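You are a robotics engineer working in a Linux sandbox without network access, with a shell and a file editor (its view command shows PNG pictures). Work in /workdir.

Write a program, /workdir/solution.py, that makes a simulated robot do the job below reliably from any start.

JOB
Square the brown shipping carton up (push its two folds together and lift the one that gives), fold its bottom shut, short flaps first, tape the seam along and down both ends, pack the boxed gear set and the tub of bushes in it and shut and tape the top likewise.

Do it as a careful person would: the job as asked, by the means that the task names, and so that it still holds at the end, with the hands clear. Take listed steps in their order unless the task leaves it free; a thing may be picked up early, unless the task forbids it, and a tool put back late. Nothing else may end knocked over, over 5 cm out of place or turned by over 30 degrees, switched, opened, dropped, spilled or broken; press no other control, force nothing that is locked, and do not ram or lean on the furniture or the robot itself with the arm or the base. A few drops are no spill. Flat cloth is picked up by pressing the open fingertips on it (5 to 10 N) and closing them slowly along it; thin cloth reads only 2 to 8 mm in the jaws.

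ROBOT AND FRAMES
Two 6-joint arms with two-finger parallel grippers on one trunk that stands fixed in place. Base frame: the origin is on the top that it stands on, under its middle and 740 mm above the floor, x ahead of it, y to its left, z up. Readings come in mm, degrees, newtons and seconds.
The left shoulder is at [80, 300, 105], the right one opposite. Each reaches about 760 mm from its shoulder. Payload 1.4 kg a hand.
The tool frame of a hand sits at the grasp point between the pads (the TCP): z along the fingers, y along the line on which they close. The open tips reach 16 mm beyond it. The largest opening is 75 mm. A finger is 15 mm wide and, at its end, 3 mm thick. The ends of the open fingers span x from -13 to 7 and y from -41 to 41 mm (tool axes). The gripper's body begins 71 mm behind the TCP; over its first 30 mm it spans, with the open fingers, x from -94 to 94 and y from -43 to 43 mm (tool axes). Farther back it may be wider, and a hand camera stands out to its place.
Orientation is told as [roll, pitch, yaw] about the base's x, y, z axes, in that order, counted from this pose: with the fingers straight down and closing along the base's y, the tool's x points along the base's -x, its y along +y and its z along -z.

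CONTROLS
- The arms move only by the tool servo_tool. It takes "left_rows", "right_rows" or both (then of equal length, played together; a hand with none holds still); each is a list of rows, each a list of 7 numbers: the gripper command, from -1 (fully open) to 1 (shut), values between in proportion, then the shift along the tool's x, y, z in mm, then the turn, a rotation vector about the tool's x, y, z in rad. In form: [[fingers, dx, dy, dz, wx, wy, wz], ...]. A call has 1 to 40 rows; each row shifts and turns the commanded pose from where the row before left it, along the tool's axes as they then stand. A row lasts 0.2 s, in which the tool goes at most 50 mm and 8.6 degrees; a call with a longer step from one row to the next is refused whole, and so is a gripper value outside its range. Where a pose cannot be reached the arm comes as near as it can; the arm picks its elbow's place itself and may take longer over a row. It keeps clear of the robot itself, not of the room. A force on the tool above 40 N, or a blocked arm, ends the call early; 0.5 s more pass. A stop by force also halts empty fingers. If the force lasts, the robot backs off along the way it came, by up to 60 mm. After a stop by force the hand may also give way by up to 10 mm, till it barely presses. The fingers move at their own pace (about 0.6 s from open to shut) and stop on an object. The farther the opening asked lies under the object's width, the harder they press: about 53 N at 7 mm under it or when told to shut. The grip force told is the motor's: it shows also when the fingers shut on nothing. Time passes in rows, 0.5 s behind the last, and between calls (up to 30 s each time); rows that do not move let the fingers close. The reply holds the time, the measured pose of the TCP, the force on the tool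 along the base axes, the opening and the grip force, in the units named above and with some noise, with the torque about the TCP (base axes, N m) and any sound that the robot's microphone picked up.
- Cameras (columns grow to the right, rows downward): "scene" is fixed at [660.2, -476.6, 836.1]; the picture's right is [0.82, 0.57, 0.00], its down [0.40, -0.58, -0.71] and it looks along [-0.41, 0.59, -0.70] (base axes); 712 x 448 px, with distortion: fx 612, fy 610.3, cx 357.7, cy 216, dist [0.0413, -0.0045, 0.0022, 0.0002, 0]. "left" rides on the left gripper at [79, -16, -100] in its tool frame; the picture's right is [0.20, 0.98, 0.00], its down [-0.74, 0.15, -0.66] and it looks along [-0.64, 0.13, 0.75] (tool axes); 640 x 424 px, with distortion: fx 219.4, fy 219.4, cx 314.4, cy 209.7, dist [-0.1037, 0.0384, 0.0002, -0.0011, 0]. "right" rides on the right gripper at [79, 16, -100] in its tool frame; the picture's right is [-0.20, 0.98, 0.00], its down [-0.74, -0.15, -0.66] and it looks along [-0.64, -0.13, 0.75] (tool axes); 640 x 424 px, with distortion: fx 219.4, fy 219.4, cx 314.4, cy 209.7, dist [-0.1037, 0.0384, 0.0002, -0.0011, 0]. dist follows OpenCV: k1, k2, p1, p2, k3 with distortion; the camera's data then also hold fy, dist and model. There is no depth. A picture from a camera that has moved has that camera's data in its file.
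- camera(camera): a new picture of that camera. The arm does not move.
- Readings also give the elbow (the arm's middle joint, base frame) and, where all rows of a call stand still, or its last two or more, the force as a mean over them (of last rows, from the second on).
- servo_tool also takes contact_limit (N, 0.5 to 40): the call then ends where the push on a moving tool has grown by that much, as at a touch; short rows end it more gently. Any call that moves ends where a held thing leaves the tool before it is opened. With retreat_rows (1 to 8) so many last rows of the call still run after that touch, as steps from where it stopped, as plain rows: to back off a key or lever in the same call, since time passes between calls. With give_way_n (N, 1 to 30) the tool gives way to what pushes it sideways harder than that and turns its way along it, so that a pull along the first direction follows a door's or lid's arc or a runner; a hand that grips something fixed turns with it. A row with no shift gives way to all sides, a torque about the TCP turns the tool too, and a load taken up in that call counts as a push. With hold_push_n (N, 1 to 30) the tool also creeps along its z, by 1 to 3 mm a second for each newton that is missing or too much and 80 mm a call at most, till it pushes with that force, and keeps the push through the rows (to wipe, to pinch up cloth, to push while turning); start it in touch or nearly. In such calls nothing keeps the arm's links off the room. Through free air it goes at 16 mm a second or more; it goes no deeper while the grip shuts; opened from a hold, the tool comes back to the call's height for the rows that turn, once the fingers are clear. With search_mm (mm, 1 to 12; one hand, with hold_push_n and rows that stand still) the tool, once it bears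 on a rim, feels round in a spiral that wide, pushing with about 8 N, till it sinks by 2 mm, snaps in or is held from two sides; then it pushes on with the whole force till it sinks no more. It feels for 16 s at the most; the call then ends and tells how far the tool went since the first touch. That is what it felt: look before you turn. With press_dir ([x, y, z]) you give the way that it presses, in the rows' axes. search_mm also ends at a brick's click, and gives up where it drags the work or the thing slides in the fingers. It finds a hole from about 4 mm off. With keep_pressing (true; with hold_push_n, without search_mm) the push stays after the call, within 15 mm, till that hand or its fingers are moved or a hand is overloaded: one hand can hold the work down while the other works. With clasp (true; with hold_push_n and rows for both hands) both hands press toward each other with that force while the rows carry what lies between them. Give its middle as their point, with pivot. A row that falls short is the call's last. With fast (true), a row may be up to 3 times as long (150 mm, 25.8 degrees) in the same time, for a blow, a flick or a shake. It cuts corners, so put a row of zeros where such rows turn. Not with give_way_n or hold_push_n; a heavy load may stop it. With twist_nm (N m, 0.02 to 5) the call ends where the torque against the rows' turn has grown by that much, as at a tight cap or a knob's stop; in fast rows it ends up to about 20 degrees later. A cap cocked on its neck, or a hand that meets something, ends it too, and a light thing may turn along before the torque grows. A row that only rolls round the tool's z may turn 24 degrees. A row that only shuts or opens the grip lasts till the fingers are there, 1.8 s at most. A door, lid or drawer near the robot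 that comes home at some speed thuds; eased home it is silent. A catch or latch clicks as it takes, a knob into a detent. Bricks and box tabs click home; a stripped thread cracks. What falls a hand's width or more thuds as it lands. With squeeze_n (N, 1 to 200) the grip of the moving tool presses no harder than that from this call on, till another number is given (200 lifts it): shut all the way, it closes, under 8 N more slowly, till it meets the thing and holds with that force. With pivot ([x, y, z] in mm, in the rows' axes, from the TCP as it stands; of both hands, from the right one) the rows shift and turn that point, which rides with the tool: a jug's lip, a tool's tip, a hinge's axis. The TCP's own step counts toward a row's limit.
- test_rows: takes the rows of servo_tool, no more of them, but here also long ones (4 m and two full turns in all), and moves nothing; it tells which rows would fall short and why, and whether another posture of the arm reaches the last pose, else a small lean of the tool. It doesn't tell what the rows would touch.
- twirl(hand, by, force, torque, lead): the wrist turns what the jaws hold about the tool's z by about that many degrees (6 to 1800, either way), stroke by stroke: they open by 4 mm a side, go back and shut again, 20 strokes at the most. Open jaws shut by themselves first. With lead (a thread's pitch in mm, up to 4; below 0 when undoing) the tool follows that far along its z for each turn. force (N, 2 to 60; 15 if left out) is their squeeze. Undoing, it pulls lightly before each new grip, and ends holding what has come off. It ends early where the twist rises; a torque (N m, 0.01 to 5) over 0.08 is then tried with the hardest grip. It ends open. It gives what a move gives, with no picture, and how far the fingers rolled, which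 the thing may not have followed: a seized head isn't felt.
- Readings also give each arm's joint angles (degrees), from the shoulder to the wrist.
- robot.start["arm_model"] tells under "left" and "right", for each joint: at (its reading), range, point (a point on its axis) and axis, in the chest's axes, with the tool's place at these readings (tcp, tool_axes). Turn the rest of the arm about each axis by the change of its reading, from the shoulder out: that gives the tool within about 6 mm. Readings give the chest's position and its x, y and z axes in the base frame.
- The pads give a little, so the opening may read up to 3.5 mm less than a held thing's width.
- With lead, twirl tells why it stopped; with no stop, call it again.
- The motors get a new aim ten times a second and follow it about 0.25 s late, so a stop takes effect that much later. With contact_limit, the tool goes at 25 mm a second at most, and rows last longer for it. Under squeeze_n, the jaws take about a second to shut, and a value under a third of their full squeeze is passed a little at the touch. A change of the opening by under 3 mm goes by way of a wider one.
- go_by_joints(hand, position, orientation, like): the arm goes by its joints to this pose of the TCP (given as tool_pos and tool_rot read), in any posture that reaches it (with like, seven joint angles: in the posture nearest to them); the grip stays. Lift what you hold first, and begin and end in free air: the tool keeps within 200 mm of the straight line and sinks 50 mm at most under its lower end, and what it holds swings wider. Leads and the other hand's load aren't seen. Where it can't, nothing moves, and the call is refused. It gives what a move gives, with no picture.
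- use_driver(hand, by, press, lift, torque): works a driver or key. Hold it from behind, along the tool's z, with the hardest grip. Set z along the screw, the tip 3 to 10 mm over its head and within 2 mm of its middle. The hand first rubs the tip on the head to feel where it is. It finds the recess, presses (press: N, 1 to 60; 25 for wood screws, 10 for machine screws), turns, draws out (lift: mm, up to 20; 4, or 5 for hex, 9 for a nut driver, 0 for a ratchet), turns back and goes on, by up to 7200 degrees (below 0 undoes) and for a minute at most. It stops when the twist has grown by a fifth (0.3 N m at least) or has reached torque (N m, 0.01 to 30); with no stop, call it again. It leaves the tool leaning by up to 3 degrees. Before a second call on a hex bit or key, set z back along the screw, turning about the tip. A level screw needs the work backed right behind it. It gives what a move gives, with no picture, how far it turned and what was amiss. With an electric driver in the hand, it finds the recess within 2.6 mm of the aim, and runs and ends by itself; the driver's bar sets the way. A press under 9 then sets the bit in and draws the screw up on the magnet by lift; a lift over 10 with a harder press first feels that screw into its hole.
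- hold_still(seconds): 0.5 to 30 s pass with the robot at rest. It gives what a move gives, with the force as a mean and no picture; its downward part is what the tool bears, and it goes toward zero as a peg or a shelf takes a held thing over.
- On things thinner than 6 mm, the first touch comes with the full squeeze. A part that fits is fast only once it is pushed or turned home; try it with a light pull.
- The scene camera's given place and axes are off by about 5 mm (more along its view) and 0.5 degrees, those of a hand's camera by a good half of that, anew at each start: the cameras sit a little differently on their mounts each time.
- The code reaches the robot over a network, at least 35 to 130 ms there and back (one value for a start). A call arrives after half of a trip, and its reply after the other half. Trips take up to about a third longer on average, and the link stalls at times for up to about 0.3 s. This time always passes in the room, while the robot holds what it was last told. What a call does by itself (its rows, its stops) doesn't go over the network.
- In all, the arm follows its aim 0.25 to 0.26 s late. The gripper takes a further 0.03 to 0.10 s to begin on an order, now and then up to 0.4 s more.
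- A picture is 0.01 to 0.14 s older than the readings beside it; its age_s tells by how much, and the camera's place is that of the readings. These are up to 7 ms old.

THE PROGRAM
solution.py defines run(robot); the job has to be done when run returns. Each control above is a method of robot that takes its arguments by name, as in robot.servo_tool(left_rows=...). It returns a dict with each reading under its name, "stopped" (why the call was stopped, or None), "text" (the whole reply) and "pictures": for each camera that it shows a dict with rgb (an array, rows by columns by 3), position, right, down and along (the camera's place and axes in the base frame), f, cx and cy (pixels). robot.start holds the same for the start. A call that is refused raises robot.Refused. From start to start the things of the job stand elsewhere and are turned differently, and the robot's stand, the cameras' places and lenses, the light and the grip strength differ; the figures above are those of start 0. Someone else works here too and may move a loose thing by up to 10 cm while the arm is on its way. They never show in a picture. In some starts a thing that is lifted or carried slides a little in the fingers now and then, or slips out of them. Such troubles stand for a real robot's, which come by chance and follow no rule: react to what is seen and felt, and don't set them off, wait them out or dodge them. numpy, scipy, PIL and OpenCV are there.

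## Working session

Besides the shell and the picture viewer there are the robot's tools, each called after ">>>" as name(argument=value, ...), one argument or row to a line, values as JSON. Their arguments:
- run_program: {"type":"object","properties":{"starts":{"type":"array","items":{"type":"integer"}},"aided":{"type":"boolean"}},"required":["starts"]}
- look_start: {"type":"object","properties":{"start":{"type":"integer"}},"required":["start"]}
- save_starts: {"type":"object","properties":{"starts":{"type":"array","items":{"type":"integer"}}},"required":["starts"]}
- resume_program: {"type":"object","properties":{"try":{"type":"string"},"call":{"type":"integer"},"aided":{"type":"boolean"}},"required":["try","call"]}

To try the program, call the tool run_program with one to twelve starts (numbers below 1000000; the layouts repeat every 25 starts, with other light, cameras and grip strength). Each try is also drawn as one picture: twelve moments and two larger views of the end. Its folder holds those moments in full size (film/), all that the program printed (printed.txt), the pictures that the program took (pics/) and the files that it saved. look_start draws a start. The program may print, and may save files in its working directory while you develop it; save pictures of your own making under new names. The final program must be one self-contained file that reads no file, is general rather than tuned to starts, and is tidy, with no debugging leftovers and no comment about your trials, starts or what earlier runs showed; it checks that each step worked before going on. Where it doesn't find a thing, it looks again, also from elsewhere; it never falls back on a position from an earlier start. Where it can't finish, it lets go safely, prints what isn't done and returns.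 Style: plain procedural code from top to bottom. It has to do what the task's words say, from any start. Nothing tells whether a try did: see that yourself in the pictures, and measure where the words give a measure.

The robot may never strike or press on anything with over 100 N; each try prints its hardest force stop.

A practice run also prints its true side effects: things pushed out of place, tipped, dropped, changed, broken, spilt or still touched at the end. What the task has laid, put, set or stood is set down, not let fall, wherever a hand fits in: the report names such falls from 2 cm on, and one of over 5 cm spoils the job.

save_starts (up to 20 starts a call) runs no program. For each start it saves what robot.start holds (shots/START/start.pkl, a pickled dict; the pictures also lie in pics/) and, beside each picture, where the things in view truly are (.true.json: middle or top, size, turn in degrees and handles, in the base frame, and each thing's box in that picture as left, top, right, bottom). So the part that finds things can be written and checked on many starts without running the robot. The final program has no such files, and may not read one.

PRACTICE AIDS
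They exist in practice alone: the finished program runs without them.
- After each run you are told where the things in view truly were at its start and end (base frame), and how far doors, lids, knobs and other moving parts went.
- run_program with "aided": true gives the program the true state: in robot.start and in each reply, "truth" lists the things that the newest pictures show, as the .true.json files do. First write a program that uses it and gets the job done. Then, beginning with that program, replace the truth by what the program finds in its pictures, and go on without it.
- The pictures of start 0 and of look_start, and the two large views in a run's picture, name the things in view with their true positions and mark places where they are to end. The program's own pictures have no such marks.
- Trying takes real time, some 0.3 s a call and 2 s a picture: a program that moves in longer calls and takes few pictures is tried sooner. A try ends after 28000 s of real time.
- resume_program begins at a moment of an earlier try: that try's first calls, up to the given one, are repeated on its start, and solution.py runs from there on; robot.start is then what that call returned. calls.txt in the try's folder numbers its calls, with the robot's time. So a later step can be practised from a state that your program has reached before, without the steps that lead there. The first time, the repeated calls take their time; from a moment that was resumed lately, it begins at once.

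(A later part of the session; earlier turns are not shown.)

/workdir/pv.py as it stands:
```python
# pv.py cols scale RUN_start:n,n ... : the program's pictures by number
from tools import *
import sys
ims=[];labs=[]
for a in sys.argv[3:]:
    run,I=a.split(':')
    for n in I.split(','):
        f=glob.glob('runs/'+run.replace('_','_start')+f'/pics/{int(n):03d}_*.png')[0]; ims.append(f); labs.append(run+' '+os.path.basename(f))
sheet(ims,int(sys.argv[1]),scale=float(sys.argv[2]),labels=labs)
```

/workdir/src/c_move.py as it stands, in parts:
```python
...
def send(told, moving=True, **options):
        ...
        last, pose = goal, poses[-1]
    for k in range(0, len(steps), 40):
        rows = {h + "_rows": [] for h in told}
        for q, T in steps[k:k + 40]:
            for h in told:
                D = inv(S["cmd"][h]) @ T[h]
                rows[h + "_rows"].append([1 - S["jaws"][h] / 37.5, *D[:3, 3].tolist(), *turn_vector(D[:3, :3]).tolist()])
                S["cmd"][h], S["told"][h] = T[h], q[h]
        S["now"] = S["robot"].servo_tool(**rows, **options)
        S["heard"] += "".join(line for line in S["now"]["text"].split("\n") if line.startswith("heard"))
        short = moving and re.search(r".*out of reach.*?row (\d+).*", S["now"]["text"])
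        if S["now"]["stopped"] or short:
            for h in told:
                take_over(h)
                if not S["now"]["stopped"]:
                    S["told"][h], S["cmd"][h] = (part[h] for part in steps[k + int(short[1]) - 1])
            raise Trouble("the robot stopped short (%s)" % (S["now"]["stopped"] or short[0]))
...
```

View /workdir/v/a1.png

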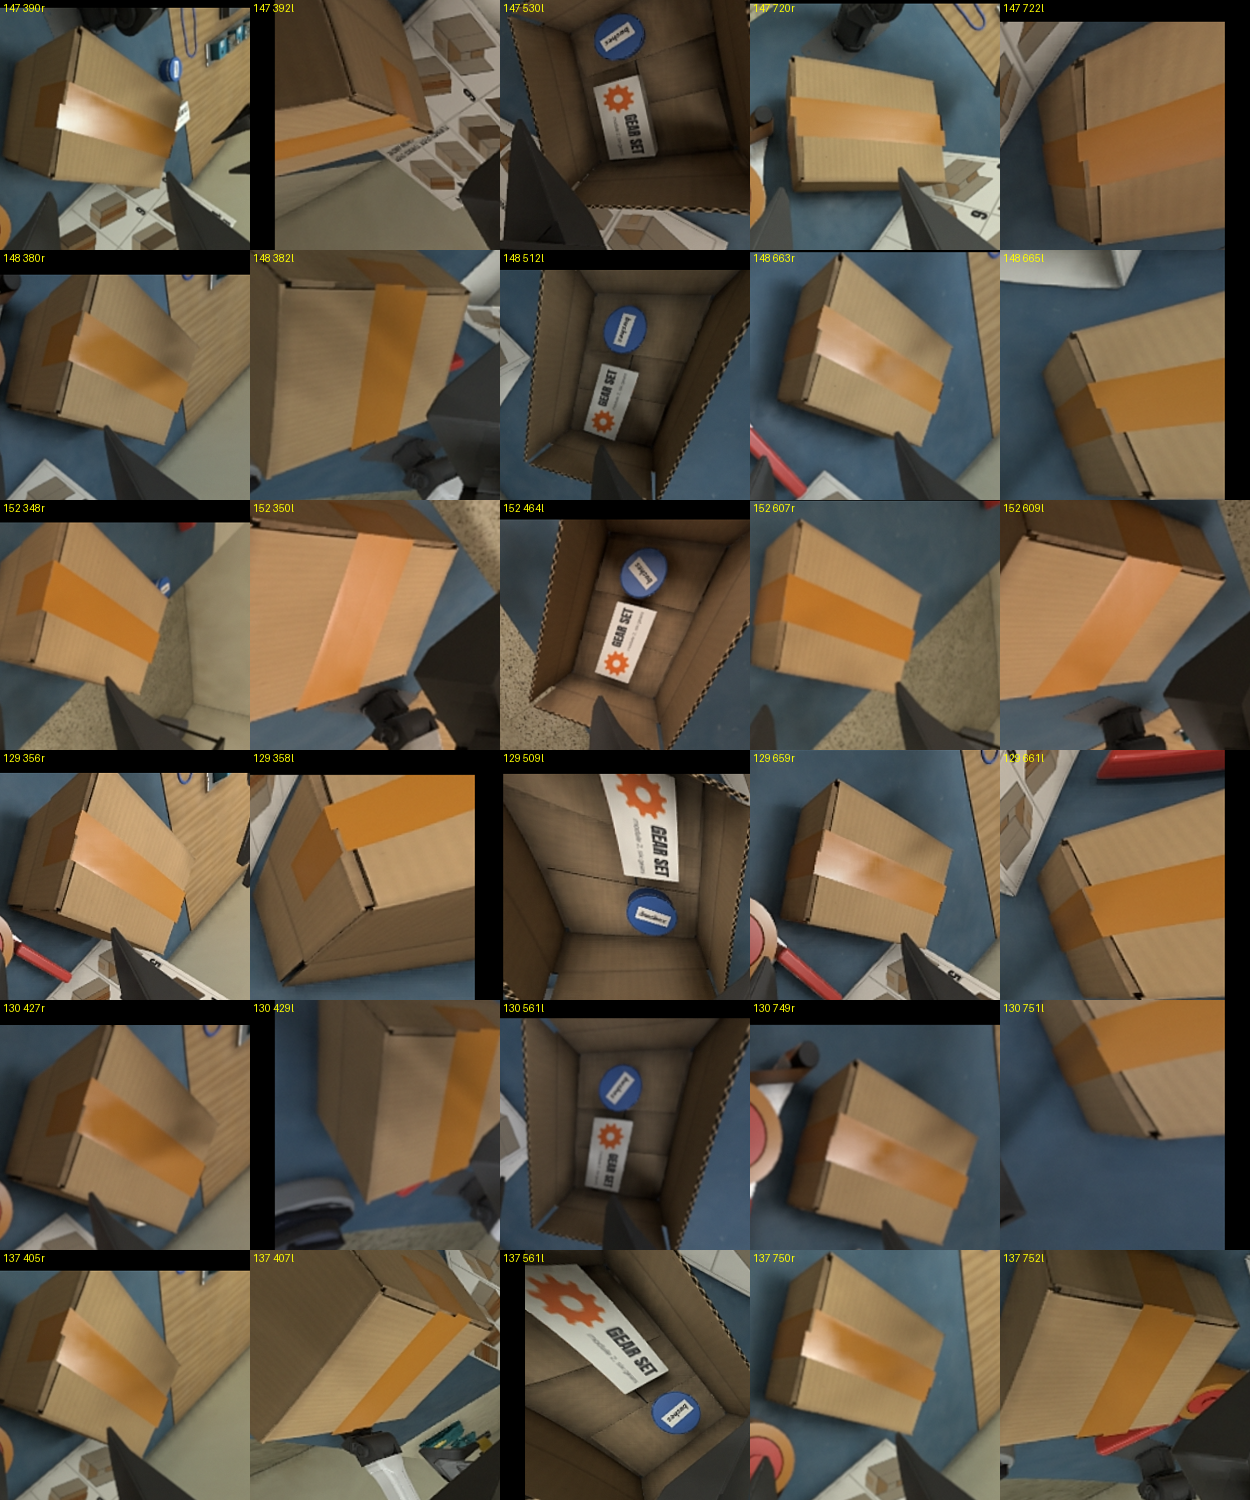

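View /workdir/v/a2.png

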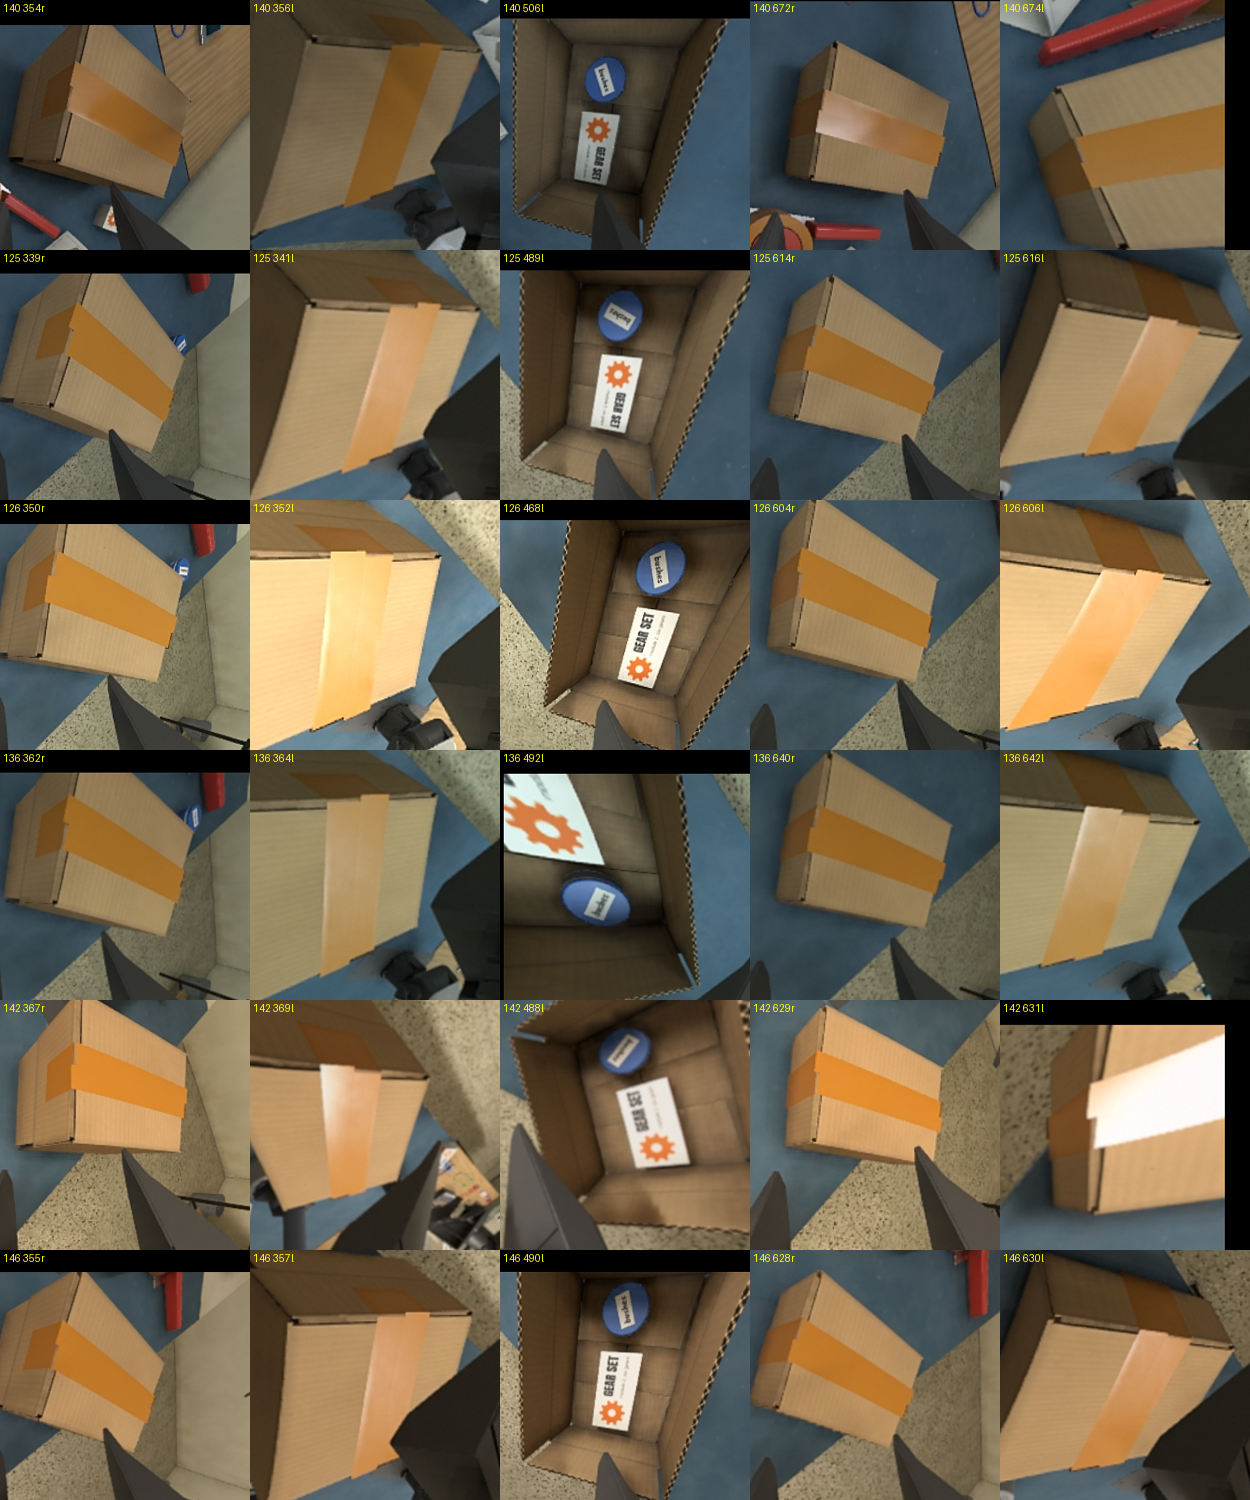

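```bash
cd /workdir; python3 pv.py 2 1 100_130:429,425; grep -n -i "stop\|reach" runs/100_start137/calls.txt runs/100_start130/calls.txt | head; ls runs/100_start137/pics | grep png | awk -F_ '$1>50 && $1<215' | tr '\n' ' ' | sed 's/.png//g'; echo;  ls runs/100_start130/pics | grep png | awk -F_ '$1>235 && $1<430' | tr '\n' ' ' | sed 's/.png//g'
```

```text
052_right 054_right 057_right 059_right 062_right 064_right 065_scene 069_left 070_scene 088_scene 089_left 090_right 094_scene 095_left 096_right 101_left 102_scene 117_left 118_scene 132_scene 133_left 134_right 149_scene 150_left 151_right 169_scene 170_left 171_right 195_scene 196_left 197_right 200_scene 201_left 202_right 
242_scene 243_left 244_right 255_scene 256_left 257_right 266_scene 267_left 268_right 280_scene 281_left 282_right 286_right 287_scene 293_right 294_scene 298_right 299_scene 309_left 310_scene 316_left 317_scene 328_left 329_scene 337_scene 338_left 339_right 350_scene 351_left 352_right 356_left 357_scene 362_left 363_scene 369_scene 370_right 371_left 378_scene 379_right 416_left 417_scene 425_scene 426_left 427_right 429_left 
```

View /workdir/v/a.png

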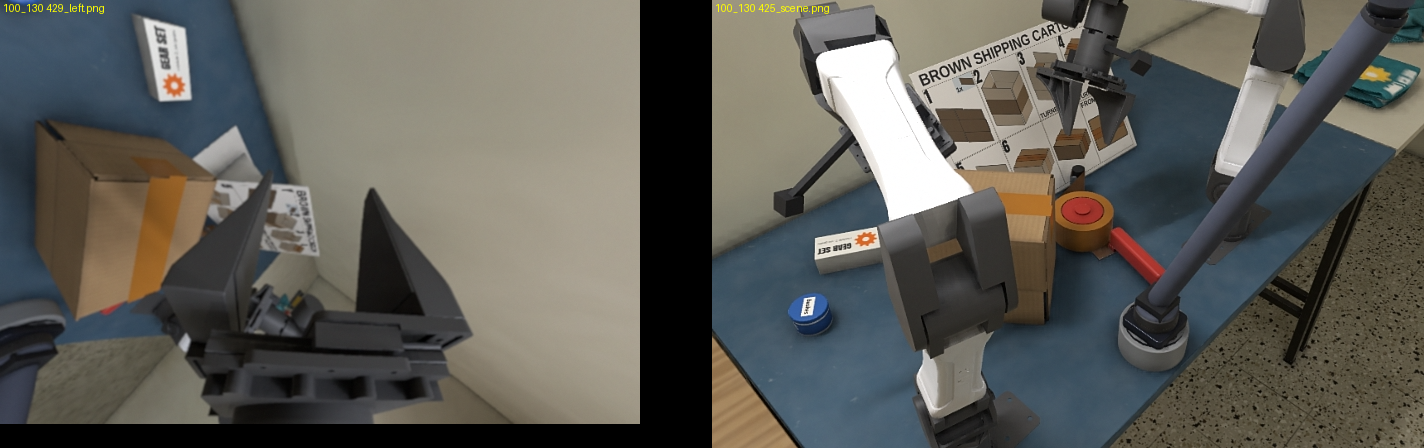

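```bash
cd /workdir; python3 pv.py 3 0.7 100_137:70,88,94,169,195,200; sed -n '70,88p;171,196p' runs/100_start137/calls.txt | tr '\n' ';' | sed 's/servo_tool/s/g'; echo; sed -n '317,329p' runs/100_start130/calls.txt | tr '\n' ';'
```

```text
70 159.2 s s;71 163.4 s s;72 163.5 s camera;73 163.7 s camera;74 163.8 s camera;75 169.5 s s;76 175.1 s s;77 175.2 s camera;78 175.3 s camera;79 175.4 s camera;80 182.7 s s;81 186.9 s s;82 187.7 s s;83 187.8 s camera;84 187.9 s camera;85 189.6 s s;86 191.2 s s;87 192.9 s s;88 194.9 s s;171 317.0 s camera;172 317.1 s camera;173 319.1 s s;174 320.2 s s;175 320.3 s camera;176 320.4 s camera;177 320.5 s camera;178 323.1 s s;179 324.9 s s;180 326.1 s s;181 329.0 s s;182 331.1 s s;183 337.5 s s;184 338.9 s s;185 341.2 s s;186 349.8 s hold_still;187 352.4 s s;188 353.9 s s;189 354.0 s camera;190 354.1 s camera;191 354.2 s camera;192 355.9 s s;193 357.9 s s;194 359.0 s s;195 360.6 s s;196 362.4 s s;
317 674.7 s servo_tool;318 674.8 s camera;319 674.9 s camera;320 675.1 s camera;321 677.1 s servo_tool;322 682.9 s servo_tool;323 687.8 s servo_tool;324 687.9 s camera;325 688.1 s camera;326 689.6 s servo_tool;327 691.2 s servo_tool;328 692.6 s servo_tool;329 694.8 s servo_tool;
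```

View /workdir/v/a.png

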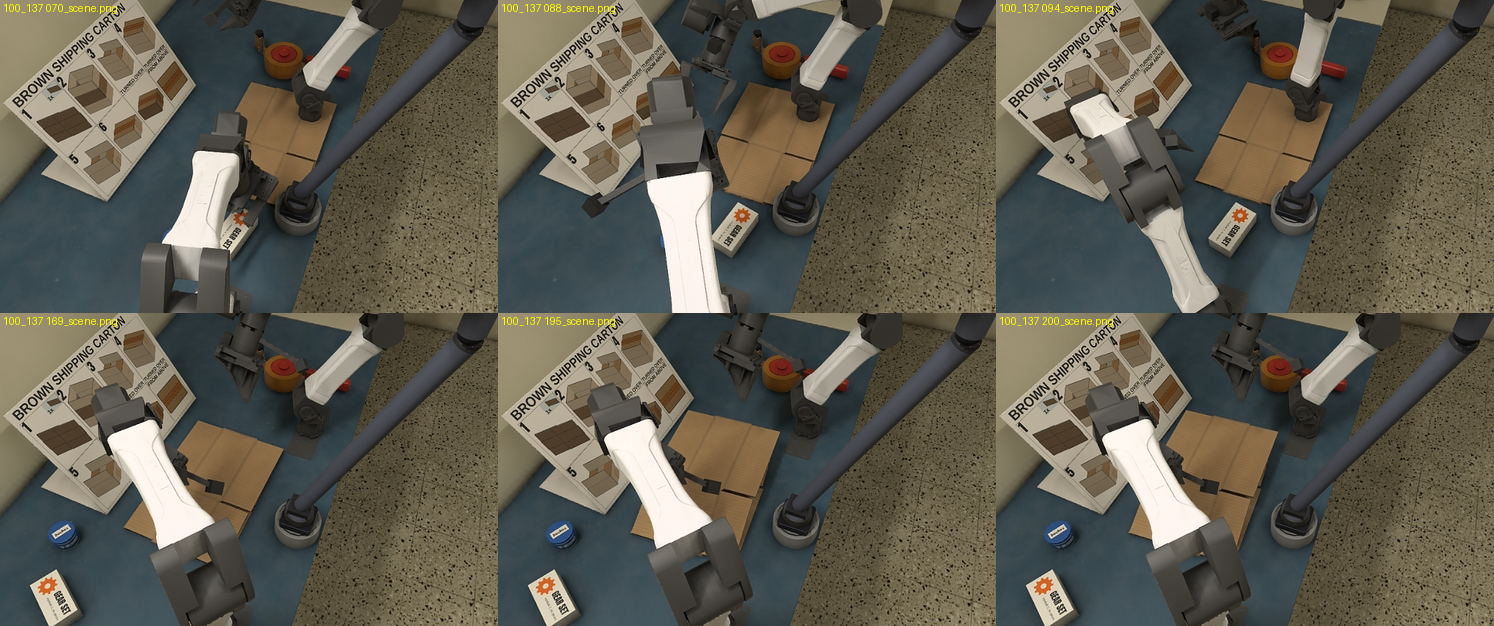

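```bash
cd /workdir; cmp solution.py final_100.py && head -30 solution.py; grep -n "#" solution.py | cut -c1-190; grep -n "print(\|open(\|truth\|pickle\|say(\|start [0-9]" solution.py | cut -c1-160; awk '{ if (length>150) n++ } END {print n+0, "lines over 150"}' solution.py; python3 -m pyflakes solution.py 2>&1 | head
```

```text
"""Square up a flat carton, fold and tape its bottom, pack two things in it, and fold and tape its top.

Lengths are in mm, angles in degrees and forces in newtons. Poses are 4 x 4 matrices in the base frame.
"""
import itertools
import re
from contextlib import suppress
from functools import partial

import cv2
import numpy as np
from scipy.ndimage import gaussian_filter
from scipy.spatial.transform import Rotation

HANDS = ("left", "right")
SIDE = {"left": 1.0, "right": -1.0}
OTHER = {"left": "right", "right": "left"}
EX, EY, EZ = np.eye(3)
DOWN = np.diag([-1.0, 1.0, -1.0])

S = {}  # the robot, its last readings and all that is known of the room


class Trouble(Exception):
    """A step could not be done."""


class NoWay(Trouble):
    """A pose cannot be reached; nothing has moved."""

21:S = {}  # the robot, its last readings and all that is known of the room
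32:# ---------------------------------------------------------------- frames
114:# ---------------------------------------------------------------- kinematics
175:# ---------------------------------------------------------------- shapes
254:# ---------------------------------------------------------------- where the arms truly are
256:STIFFNESS = np.radians([80.0, 80.0, 80.0, 10.0, 10.0, 10.0])  # N m a degree
257:DRAG = np.array([0.33, 0.22, 0.27, 0.85, 0.9, 0.8])  # degrees by which a moving joint without load trails
317:# ---------------------------------------------------------------- moving
458:# ---------------------------------------------------------------- keeping clear
462:FOREARM, UPPER_ARM, FIXED = -13, -9, -5  # where these parts begin among an arm's balls
657:# ---------------------------------------------------------------- the things of the job
660:FLAT = 2.0  # the angle between the walls of the flat carton
664:HANDLE = np.array([[-152.0, -28.0, 21.0], [-33.0, -6.0, 37.0]])  # without its rounded sides
722:# ---------------------------------------------------------------- pictures
724:# Bounds on log red/blue, on greenness and on log brightness, all counted from the table top's.
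730:COARSE = 4  # pixels a cell in the map of what hides the view
864:# ---------------------------------------------------------------- finding shapes in pictures
968:# ---------------------------------------------------------------- measuring the robot's own errors
1014:# ---------------------------------------------------------------- finding the things
1016:SLANT = frame([0, -96, 0], rx(-28))  # the leaflet's face
1213:# ---------------------------------------------------------------- following the carton
1323:# ---------------------------------------------------------------- squaring the carton
1424:    # The walls part when the fingertips bear right on the creases, so they are rolled over the folds.
1447:    # The hands work a little beyond the walls' middle, where the lifting one is clear of its own shoulder.
1472:    # Both hands slide the carton away from the shoulder that its walls will lean toward.
1520:# ---------------------------------------------------------------- moving the carton between both hands
1522:CLASP = 7.0  # newtons
1683:    # The right hand holds its wall a little past square, since the open carton gives way as it is turned.
1689:# ---------------------------------------------------------------- folding flaps
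1691:SETTING = 15  # seconds that a crease takes to set; it then springs back by two fifths
1829:# ---------------------------------------------------------------- taping
1833:TAIL = 53.0  # how far the roller goes down each end
1834:PRESS, PULL, HOLD = 6.3, 1.8, 13.0  # newtons on the roller, to unwind the tape, and under the hand that holds the carton
1990:    # The gun catches on the edge unless the roller goes round it well clear of the wall.
2057:# ---------------------------------------------------------------- picking up and setting down
2329:# ---------------------------------------------------------------- packing
2391:# ---------------------------------------------------------------- the job
2583:        print("Could not %s: %s" % (name, why))
2609:            print("Not done: " + ", ".join(name for name, _ in STEPS[k:]))
1 lines over 150
python3.13: No module named pyflakes
```

```bash
cd /workdir && cmp solution.py final_100.py && echo same && wc -l solution.py && python3 -c "import ast;ast.parse(open('solution.py').read());print('ok')" && grep -n "open(\|np.load\|pickle\|imwrite\|truth" solution.py | head
```

```text
same
2612 solution.py
ok
```

>>> run_program(
  starts=[153,131,132,158,134,160,138,141,143,144,145,149],
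)

```text
start 153: the program ran to its end; ended at 1175 s after 580 calls; force stops 0; side effects: none; picture: runs/101_start153/film.png
truly, at the start (base frame, mm): brown shipping carton middle [215.0, 140.0, 2.0], turned 90.0 degrees; boxed gear set middle [272.0, -36.0, 18.0], turned -97.0 degrees; brown shipping carton inside top [257.0, 140.0, 79.0], turned 90.0 degrees; tub of bushes middle [354.0, -42.0, 19.0], turned 71.0 degrees; brown shipping carton back bottom flap middle [301.0, 290.0, 11.0], turned to 0.0 degrees (shut 90.0, open 0.0); blue plug middle [325.0, -444.0, 7.0], turned -90.0 degrees; brown shipping carton back wall middle [215.0, 290.0, 11.0], turned to 178.0 degrees (shut 90.0, open 0.0); brown shipping carton front bottom flap middle [301.0, 140.0, 2.0], turned to 0.0 degrees (shut 90.0, open 0.0); brown shipping carton left bottom flap middle [297.0, 110.0, 8.0], turned to 0.0 degrees (shut 90.0, open 0.0); blue plug middle [325.0, -496.0, 7.0], turned -90.0 degrees; brown shipping carton left wall middle [215.0, 110.0, 8.0], turned to 2.0 degrees (shut 90.0, open 0.0); brown shipping carton back top flap middle [129.0, 290.0, 11.0], turned to 0.0 degrees (shut 90.0, open 0.0); blue motor lead middle [201.0, -470.0, 3.0]; brown shipping carton front top flap middle [129.0, 140.0, 2.0], turned to 0.0 degrees (shut 90.0, open 0.0); brown shipping carton left top flap middle [133.0, 110.0, 8.0], turned to 0.0 degrees (shut 90.0, open 0.0); red tape gun middle [186.0, 541.0, 29.0], turned -170.0 degrees
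truly, at the end (base frame, mm): brown shipping carton middle [200.0, 156.0, 50.0], turned 40.0 degrees; brown shipping carton right top flap middle [303.0, 142.0, 94.0], turned to 89.8 degrees (shut 90.0, open 0.0); brown shipping carton right wall middle [332.0, 167.0, 50.0], turned to 89.2 degrees (shut 90.0, open 0.0); blue plug middle [325.0, -444.0, 7.0], turned -90.0 degrees; brown shipping carton front top flap middle [225.0, 127.0, 98.0], turned to 90.1 degrees (shut 90.0, open 0.0); brown shipping carton back top flap middle [276.0, 69.0, 98.0], turned to 90.1 degrees (shut 90.0, open 0.0); blue plug middle [325.0, -496.0, 7.0], turned -90.0 degrees; blue motor lead middle [201.0, -470.0, 3.0]; brown shipping carton back wall middle [301.0, 40.0, 50.0], turned to 90.8 degrees (shut 90.0, open 0.0); brown shipping carton left top flap middle [198.0, 54.0, 94.0], turned to 89.8 degrees (shut 90.0, open 0.0); red tape gun middle [183.0, 546.0, 29.0], turned -172.0 degrees; brown shipping carton left wall middle [169.0, 29.0, 50.0], turned to 89.2 degrees (shut 90.0, open 0.0)
truly, parts that move: brown shipping carton back bottom flap turns from 90 (shut) to 0 (open) degrees: 0 at the start, -1.5 to 90.4 on the way, 90 at the end; brown shipping carton back wall turns from 90 (shut) to 0 (open) degrees: 178 at the start, 45 to 178 on the way, 90.8 at the end; brown shipping carton front bottom flap turns from 90 (shut) to 0 (open) degrees: 0 at the start, -1.5 to 90.5 on the way, 90 at the end; brown shipping carton left bottom flap turns from 90 (shut) to 0 (open) degrees: 0 at the start, 0 to 153.6 on the way, 89.7 at the end; brown shipping carton left wall turns from 90 (shut) to 0 (open) degrees: 2 at the start, 2 to 135 on the way, 89.2 at the end; brown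 shipping carton back top flap turns from 90 (shut) to 0 (open) degrees: 0 at the start, -1.6 to 90.3 on the way, 90.1 at the end; brown shipping carton front top flap turns from 90 (shut) to 0 (open) degrees: 0 at the start, 0 to 90.3 on the way, 90.1 at the end; brown shipping carton left top flap turns from 90 (shut) to 0 (open) degrees: 0 at the start, 0 to 128.9 on the way, 89.8 at the end

start 131: the program ran to its end; ended at 1396 s after 686 calls; force stops 0; side effects: none; picture: runs/101_start131/film.png
truly, at the start (base frame, mm): brown shipping carton middle [136.0, -100.0, 2.0], turned -101.0 degrees; boxed gear set middle [175.0, 201.0, 18.0], turned -137.0 degrees; brown shipping carton inside top [95.0, -91.0, 79.0], turned -101.0 degrees; tub of bushes middle [144.0, 93.0, 19.0], turned 86.0 degrees; brown shipping carton back top flap middle [191.0, -264.0, 11.0], turned to 0.0 degrees (shut 90.0, open 0.0); red tape gun middle [224.0, -470.0, 29.0], turned 11.0 degrees; brown shipping carton front top flap middle [221.0, -117.0, 2.0], turned to 0.0 degrees (shut 90.0, open 0.0); brown shipping carton back wall middle [107.0, -247.0, 11.0], turned to 178.0 degrees (shut 90.0, open 0.0); carton leaflet middle [464.0, -108.0, 133.0], turned -100.0 degrees; brown shipping carton left top flap middle [223.0, -86.0, 8.0], turned to 0.0 degrees (shut 90.0, open 0.0); brown shipping carton left wall middle [142.0, -70.0, 8.0], turned to 2.0 degrees (shut 90.0, open 0.0); brown shipping carton back bottom flap middle [22.0, -230.0, 11.0], turned to 0.0 degrees (shut 90.0, open 0.0); brown shipping carton front bottom flap middle [51.0, -83.0, 2.0], turned to 0.0 degrees (shut 90.0, open 0.0); blue motor lead middle [149.0, 520.0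, 3.0]; brown shipping carton left bottom flap middle [61.0, -54.0, 8.0], turned to 0.0 degrees (shut 90.0, open 0.0)
truly, at the end (base frame, mm): brown shipping carton middle [297.0, 31.0, 50.0], turned -142.0 degrees; brown shipping carton left top flap middle [302.0, 130.0, 94.0], turned to 90.0 degrees (shut 90.0, open 0.0); brown shipping carton left wall middle [331.0, 155.0, 50.0], turned to 87.6 degrees (shut 90.0, open 0.0); carton leaflet middle [469.0, -108.0, 133.0], turned -99.0 degrees; brown shipping carton back top flap middle [221.0, 118.0, 98.0], turned to 89.8 degrees (shut 90.0, open 0.0); red tape gun middle [224.0, -470.0, 29.0], turned 11.0 degrees; brown shipping carton back wall middle [197.0, 148.0, 50.0], turned to 92.4 degrees (shut 90.0, open 0.0); brown shipping carton front top flap middle [273.0, 61.0, 98.0], turned to 90.3 degrees (shut 90.0, open 0.0); brown shipping carton right top flap middle [192.0, 48.0, 94.0], turned to 90.0 degrees (shut 90.0, open 0.0); blue motor lead middle [149.0, 520.0, 3.0]; brown shipping carton right wall middle [163.0, 23.0, 50.0], turned to 87.6 degrees (shut 90.0, open 0.0)
truly, parts that move: brown shipping carton back top flap turns from 90 (shut) to 0 (open) degrees: 0 at the start, -4.4 to 89.8 on the way, 89.8 at the end; brown shipping carton front top flap turns from 90 (shut) to 0 (open) degrees: 0 at the start, -0.7 to 90.3 on the way, 90.3 at the end; brown shipping carton back wall turns from 90 (shut) to 0 (open) degrees: 178 at the start, 45 to 178 on the way, 92.4 at the end; brown shipping carton left top flap turns from 90 (shut) to 0 (open) degrees: 0 at the start, 0 to 125.7 on the way, 90 at the end; brown shipping carton left wall turns from 90 (shut) to 0 (open) degrees: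 2 at the start, 2 to 135 on the way, 87.6 at the end; brown shipping carton back bottom flap turns from 90 (shut) to 0 (open) degrees: 0 at the start, 0 to 90.4 on the way, 90 at the end; brown shipping carton front bottom flap turns from 90 (shut) to 0 (open) degrees: 0 at the start, 0 to 90.3 on the way, 90 at the end; brown shipping carton left bottom flap turns from 90 (shut) to 0 (open) degrees: 0 at the start, -3 to 146.5 on the way, 89.7 at the end

start 132: the program ran to its end; ended at 1329 s after 648 calls; force stops 0; side effects: none; picture: runs/101_start132/film.png
truly, at the start (base frame, mm): brown shipping carton middle [215.0, 140.0, 2.0], turned 90.0 degrees; boxed gear set middle [338.0, -114.0, 18.0], turned 129.0 degrees; brown shipping carton inside top [257.0, 140.0, 79.0], turned 90.0 degrees; tub of bushes middle [132.0, -4.0, 19.0], turned -172.0 degrees; brown shipping carton back bottom flap middle [301.0, 290.0, 11.0], turned to 0.0 degrees (shut 90.0, open 0.0); blue plug middle [325.0, -444.0, 7.0], turned -90.0 degrees; brown shipping carton back wall middle [215.0, 290.0, 11.0], turned to 178.0 degrees (shut 90.0, open 0.0); brown shipping carton front bottom flap middle [301.0, 140.0, 2.0], turned to 0.0 degrees (shut 90.0, open 0.0); brown shipping carton left bottom flap middle [297.0, 110.0, 8.0], turned to 0.0 degrees (shut 90.0, open 0.0); blue plug middle [325.0, -496.0, 7.0], turned -90.0 degrees; brown shipping carton left wall middle [215.0, 110.0, 8.0], turned to 2.0 degrees (shut 90.0, open 0.0); brown shipping carton back top flap middle [129.0, 290.0, 11.0], turned to 0.0 degrees (shut 90.0, open 0.0); blue motor lead middle [201.0, -470.0, 3.0]; brown shipping carton front top flap middle [129.0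, 140.0, 2.0], turned to 0.0 degrees (shut 90.0, open 0.0); brown shipping carton left top flap middle [133.0, 110.0, 8.0], turned to 0.0 degrees (shut 90.0, open 0.0); red tape gun middle [186.0, 541.0, 29.0], turned -170.0 degrees
truly, at the end (base frame, mm): brown shipping carton middle [179.0, 150.0, 50.0], turned 44.0 degrees; brown shipping carton right top flap middle [283.0, 142.0, 94.0], turned to 90.0 degrees (shut 90.0, open 0.0); brown shipping carton right wall middle [310.0, 169.0, 50.0], turned to 89.0 degrees (shut 90.0, open 0.0); blue plug middle [325.0, -444.0, 7.0], turned -90.0 degrees; brown shipping carton front top flap middle [205.0, 122.0, 98.0], turned to 90.3 degrees (shut 90.0, open 0.0); blue plug middle [325.0, -496.0, 7.0], turned -90.0 degrees; brown shipping carton back top flap middle [260.0, 68.0, 98.0], turned to 90.3 degrees (shut 90.0, open 0.0); blue motor lead middle [201.0, -470.0, 3.0]; brown shipping carton back wall middle [287.0, 40.0, 50.0], turned to 91.0 degrees (shut 90.0, open 0.0); brown shipping carton left top flap middle [183.0, 48.0, 94.0], turned to 90.0 degrees (shut 90.0, open 0.0); red tape gun middle [177.0, 534.0, 29.0], turned -168.0 degrees; brown shipping carton left wall middle [156.0, 21.0, 50.0], turned to 89.0 degrees (shut 90.0, open 0.0)
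truly, parts that move: brown shipping carton back bottom flap turns from 90 (shut) to 0 (open) degrees: 0 at the start, 0 to 90.4 on the way, 90 at the end; brown shipping carton back wall turns from 90 (shut) to 0 (open) degrees: 178 at the start, 45 to 178 on the way, 91 at the end; brown shipping carton front bottom flap turns from 90 (shut) to 0 (open) degrees: 0 at the start, 0 to 90.4 on the way, 90 at the end; brown shipping carton left bottom flap turns from 90 (shut) to 0 (open) degrees: 0 at the start, 0 to 153.2 on the way, 89.7 at the end; brown shipping carton left wall turns from 90 (shut) to 0 (open) degrees: 2 at the start, 2 to 135 on the way, 89 at the end; brown shipping carton back top flap turns from 90 (shut) to 0 (open) degrees: 0 at the start, -3.1 to 90.3 on the way, 90.3 at the end; brown shipping carton front top flap turns from 90 (shut) to 0 (open) degrees: 0 at the start, 0 to 90.3 on the way, 90.3 at the end; brown shipping carton left top flap turns from 90 (shut) to 0 (open) degrees: 0 at the start, 0 to 128.9 on the way, 90 at the end
Could not find the things: not all things are seen clearly

start 158: the program ran to its end; ended at 1163 s after 575 calls; force stops 0; side effects: none; picture: runs/101_start158/film.png
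truly, at the start (base frame, mm): boxed gear set middle [278.0, -111.0, 18.0], turned -143.0 degrees; brown shipping carton inside top [257.0, 90.0, 79.0], turned 90.0 degrees; tub of bushes middle [169.0, -119.0, 19.0], turned 123.0 degrees; brown shipping carton back bottom flap middle [301.0, 240.0, 11.0], turned to 0.0 degrees (shut 90.0, open 0.0); brown shipping carton back wall middle [215.0, 240.0, 11.0], turned to 178.0 degrees (shut 90.0, open 0.0); blue plug middle [325.0, -494.0, 7.0], turned -90.0 degrees; brown shipping carton front bottom flap middle [301.0, 90.0, 2.0], turned to 0.0 degrees (shut 90.0, open 0.0); brown shipping carton left bottom flap middle [297.0, 60.0, 8.0], turned to 0.0 degrees (shut 90.0, open 0.0); blue plug middle [325.0, -546.0, 7.0], turned -90.0 degrees; brown shipping carton back top flap middle [129.0, 240.0, 11.0], turned to 0.0 degrees (shut 90.0, open 0.0); red tape gun middle [186.0, 491.0, 29.0], turned -170.0 degrees; brown shipping carton left wall middle [215.0, 60.0, 8.0], turned to 2.0 degrees (shut 90.0, open 0.0); blue motor lead middle [201.0, -520.0, 3.0]; brown shipping carton left top flap middle [133.0, 60.0, 8.0], turned to 0.0 degrees (shut 90.0, open 0.0)
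truly, at the end (base frame, mm): brown shipping carton middle [198.0, 150.0, 50.0], turned 38.0 degrees; brown shipping carton right top flap middle [303.0, 132.0, 94.0], turned to 90.0 degrees (shut 90.0, open 0.0); brown shipping carton right wall middle [332.0, 156.0, 50.0], turned to 87.6 degrees (shut 90.0, open 0.0); brown shipping carton front top flap middle [222.0, 120.0, 98.0], turned to 90.3 degrees (shut 90.0, open 0.0); brown shipping carton back top flap middle [273.0, 62.0, 98.0], turned to 90.3 degrees (shut 90.0, open 0.0); blue plug middle [325.0, -494.0, 7.0], turned -90.0 degrees; brown shipping carton back wall middle [297.0, 32.0, 50.0], turned to 92.4 degrees (shut 90.0, open 0.0); blue plug middle [325.0, -546.0, 7.0], turned -90.0 degrees; red tape gun middle [185.0, 499.0, 29.0], turned -170.0 degrees; blue motor lead middle [201.0, -520.0, 3.0]; brown shipping carton left wall middle [163.0, 26.0, 50.0], turned to 87.6 degrees (shut 90.0, open 0.0)
truly, parts that move: brown shipping carton back bottom flap turns from 90 (shut) to 0 (open) degrees: 0 at the start, -1.5 to 90.4 on the way, 90 at the end; brown shipping carton back wall turns from 90 (shut) to 0 (open) degrees: 178 at the start, 45 to 178 on the way, 92.4 at the end; brown shipping carton front bottom flap turns from 90 (shut) to 0 (open) degrees: 0 at the start, -1.5 to 90.4 on the way, 90 at the end; brown shipping carton left bottom flap turns from 90 (shut) to 0 (open) degrees: 0 at the start, 0 to 152.9 on the way, 89.7 at the end; brown shipping carton back top flap turns from 90 (shut) to 0 (open) degrees: 0 at the start, -1.4 to 90.3 on the way, 90.3 at the end; brown shipping carton left wall turns from 90 (shut) to 0 (open) degrees: 2 at the start, 2 to 135 on the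 way, 87.6 at the end; brown shipping carton left top flap turns from 90 (shut) to 0 (open) degrees: 0 at the start, 0 to 127.5 on the way, 90 at the end; brown shipping carton front top flap turns from 90 (shut) to 0 (open) degrees: 0 at the start, 0 to 90.3 on the way, 90.3 at the end

start 134: the program ran to its end; ended at 1292 s after 615 calls; force stops 0; side effects: none; picture: runs/101_start134/film.png
truly, at the start (base frame, mm): brown shipping carton middle [215.0, 140.0, 2.0], turned 90.0 degrees; boxed gear set middle [346.0, -104.0, 18.0], turned 88.0 degrees; brown shipping carton inside top [257.0, 140.0, 79.0], turned 90.0 degrees; tub of bushes middle [132.0, -51.0, 19.0], turned 80.0 degrees; brown shipping carton back bottom flap middle [301.0, 290.0, 11.0], turned to 0.0 degrees (shut 90.0, open 0.0); blue plug middle [325.0, -444.0, 7.0], turned -90.0 degrees; brown shipping carton back wall middle [215.0, 290.0, 11.0], turned to 178.0 degrees (shut 90.0, open 0.0); brown shipping carton front bottom flap middle [301.0, 140.0, 2.0], turned to 0.0 degrees (shut 90.0, open 0.0); brown shipping carton left bottom flap middle [297.0, 110.0, 8.0], turned to 0.0 degrees (shut 90.0, open 0.0); blue plug middle [325.0, -496.0, 7.0], turned -90.0 degrees; brown shipping carton left wall middle [215.0, 110.0, 8.0], turned to 2.0 degrees (shut 90.0, open 0.0); brown shipping carton back top flap middle [129.0, 290.0, 11.0], turned to 0.0 degrees (shut 90.0, open 0.0); blue motor lead middle [201.0, -470.0, 3.0]; brown shipping carton front top flap middle [129.0, 140.0, 2.0], turned to 0.0 degrees (shut 90.0, open 0.0); brown shipping carton left top flap middle [133.0, 110.0, 8.0], turned to 0.0 degrees (shut 90.0, open 0.0); red tape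 gun middle [186.0, 541.0, 29.0], turned -170.0 degrees
truly, at the end (base frame, mm): brown shipping carton middle [184.0, 149.0, 50.0], turned 46.0 degrees; brown shipping carton right wall middle [312.0, 171.0, 50.0], turned to 92.4 degrees (shut 90.0, open 0.0); brown shipping carton right top flap middle [284.0, 145.0, 94.0], turned to 90.0 degrees (shut 90.0, open 0.0); blue plug middle [325.0, -444.0, 7.0], turned -90.0 degrees; brown shipping carton front top flap middle [212.0, 123.0, 98.0], turned to 90.3 degrees (shut 90.0, open 0.0); blue plug middle [325.0, -496.0, 7.0], turned -90.0 degrees; brown shipping carton back top flap middle [264.0, 65.0, 98.0], turned to 90.3 degrees (shut 90.0, open 0.0); blue motor lead middle [201.0, -470.0, 3.0]; brown shipping carton back wall middle [291.0, 38.0, 50.0], turned to 87.6 degrees (shut 90.0, open 0.0); brown shipping carton left top flap middle [192.0, 43.0, 94.0], turned to 90.0 degrees (shut 90.0, open 0.0); red tape gun middle [184.0, 550.0, 29.0], turned -171.0 degrees; brown shipping carton left wall middle [164.0, 16.0, 50.0], turned to 92.4 degrees (shut 90.0, open 0.0)
truly, parts that move: brown shipping carton back bottom flap turns from 90 (shut) to 0 (open) degrees: 0 at the start, 0 to 90.4 on the way, 90 at the end; brown shipping carton back wall turns from 90 (shut) to 0 (open) degrees: 178 at the start, 45 to 178 on the way, 87.6 at the end; brown shipping carton front bottom flap turns from 90 (shut) to 0 (open) degrees: 0 at the start, 0 to 90.3 on the way, 90 at the end; brown shipping carton left bottom flap turns from 90 (shut) to 0 (open) degrees: 0 at the start, 0 to 153.5 on the way, 89.7 at the end; brown shipping carton left wall turns from 90 (shut) to 0 (open) degrees: 2 at the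 start, 2 to 135 on the way, 92.4 at the end; brown shipping carton back top flap turns from 90 (shut) to 0 (open) degrees: 0 at the start, -3 to 90.3 on the way, 90.3 at the end; brown shipping carton front top flap turns from 90 (shut) to 0 (open) degrees: 0 at the start, 0 to 90.3 on the way, 90.3 at the end; brown shipping carton left top flap turns from 90 (shut) to 0 (open) degrees: 0 at the start, 0 to 128.9 on the way, 90 at the end

start 160: the program ran to its end; ended at 1205 s after 580 calls; force stops 0; side effects: none; picture: runs/101_start160/film.png
truly, at the start (base frame, mm): brown shipping carton middle [207.0, 112.0, 2.0], turned 89.0 degrees; boxed gear set middle [175.0, -82.0, 18.0], turned -66.0 degrees; brown shipping carton inside top [249.0, 111.0, 79.0], turned 89.0 degrees; tub of bushes middle [173.0, -189.0, 19.0], turned 161.0 degrees; brown shipping carton back bottom flap middle [297.0, 260.0, 11.0], turned to 0.0 degrees (shut 90.0, open 0.0); blue plug middle [325.0, -444.0, 7.0], turned -90.0 degrees; brown shipping carton back wall middle [211.0, 262.0, 11.0], turned to 178.0 degrees (shut 90.0, open 0.0); brown shipping carton front bottom flap middle [294.0, 110.0, 2.0], turned to 0.0 degrees (shut 90.0, open 0.0); blue plug middle [325.0, -496.0, 7.0], turned -90.0 degrees; brown shipping carton left bottom flap middle [289.0, 80.0, 8.0], turned to 0.0 degrees (shut 90.0, open 0.0); blue motor lead middle [201.0, -470.0, 3.0]; brown shipping carton back top flap middle [125.0, 264.0, 11.0], turned to 0.0 degrees (shut 90.0, open 0.0); brown shipping carton left wall middle [206.0, 82.0, 8.0], turned to 2.0 degrees (shut 90.0, open 0.0); red tape gun middle [186.0, 541.0, 29.0], turned -170.0 degrees; brown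 shipping carton front top flap middle [121.0, 114.0, 2.0], turned to 0.0 degrees (shut 90.0, open 0.0); brown shipping carton left top flap middle [124.0, 84.0, 8.0], turned to 0.0 degrees (shut 90.0, open 0.0)
truly, at the end (base frame, mm): brown shipping carton middle [194.0, 147.0, 50.0], turned 39.0 degrees; brown shipping carton right wall middle [328.0, 156.0, 50.0], turned to 87.5 degrees (shut 90.0, open 0.0); brown shipping carton right top flap middle [299.0, 131.0, 94.0], turned to 89.9 degrees (shut 90.0, open 0.0); blue plug middle [325.0, -444.0, 7.0], turned -90.0 degrees; brown shipping carton front top flap middle [218.0, 117.0, 98.0], turned to 90.2 degrees (shut 90.0, open 0.0); brown shipping carton back top flap middle [272.0, 61.0, 98.0], turned to 90.2 degrees (shut 90.0, open 0.0); blue plug middle [325.0, -496.0, 7.0], turned -90.0 degrees; blue motor lead middle [201.0, -470.0, 3.0]; brown shipping carton back wall middle [296.0, 31.0, 50.0], turned to 92.5 degrees (shut 90.0, open 0.0); brown shipping carton left top flap middle [191.0, 47.0, 94.0], turned to 89.9 degrees (shut 90.0, open 0.0); red tape gun middle [185.0, 544.0, 29.0], turned -172.0 degrees; brown shipping carton left wall middle [162.0, 22.0, 50.0], turned to 87.5 degrees (shut 90.0, open 0.0)
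truly, parts that move: brown shipping carton back bottom flap turns from 90 (shut) to 0 (open) degrees: 0 at the start, -1.5 to 90.4 on the way, 90 at the end; brown shipping carton back wall turns from 90 (shut) to 0 (open) degrees: 178 at the start, 45 to 178 on the way, 92.5 at the end; brown shipping carton front bottom flap turns from 90 (shut) to 0 (open) degrees: 0 at the start, -1.5 to 90.4 on the way, 90 at the end; brown shipping carton left bottom flap turns from 90 (shut) to 0 (open) degrees: 0 at the start, 0 to 153.4 on the way, 89.7 at the end; brown shipping carton back top flap turns from 90 (shut) to 0 (open) degrees: 0 at the start, -2 to 90.3 on the way, 90.2 at the end; brown shipping carton left wall turns from 90 (shut) to 0 (open) degrees: 2 at the start, 2 to 135 on the way, 87.5 at the end; brown shipping carton front top flap turns from 90 (shut) to 0 (open) degrees: 0 at the start, -0.6 to 90.3 on the way, 90.2 at the end; brown shipping carton left top flap turns from 90 (shut) to 0 (open) degrees: 0 at the start, 0 to 127.9 on the way, 89.9 at the end

start 138: the program ran to its end; ended at 1188 s after 567 calls; force stops 0; side effects: none; picture: runs/101_start138/film.png
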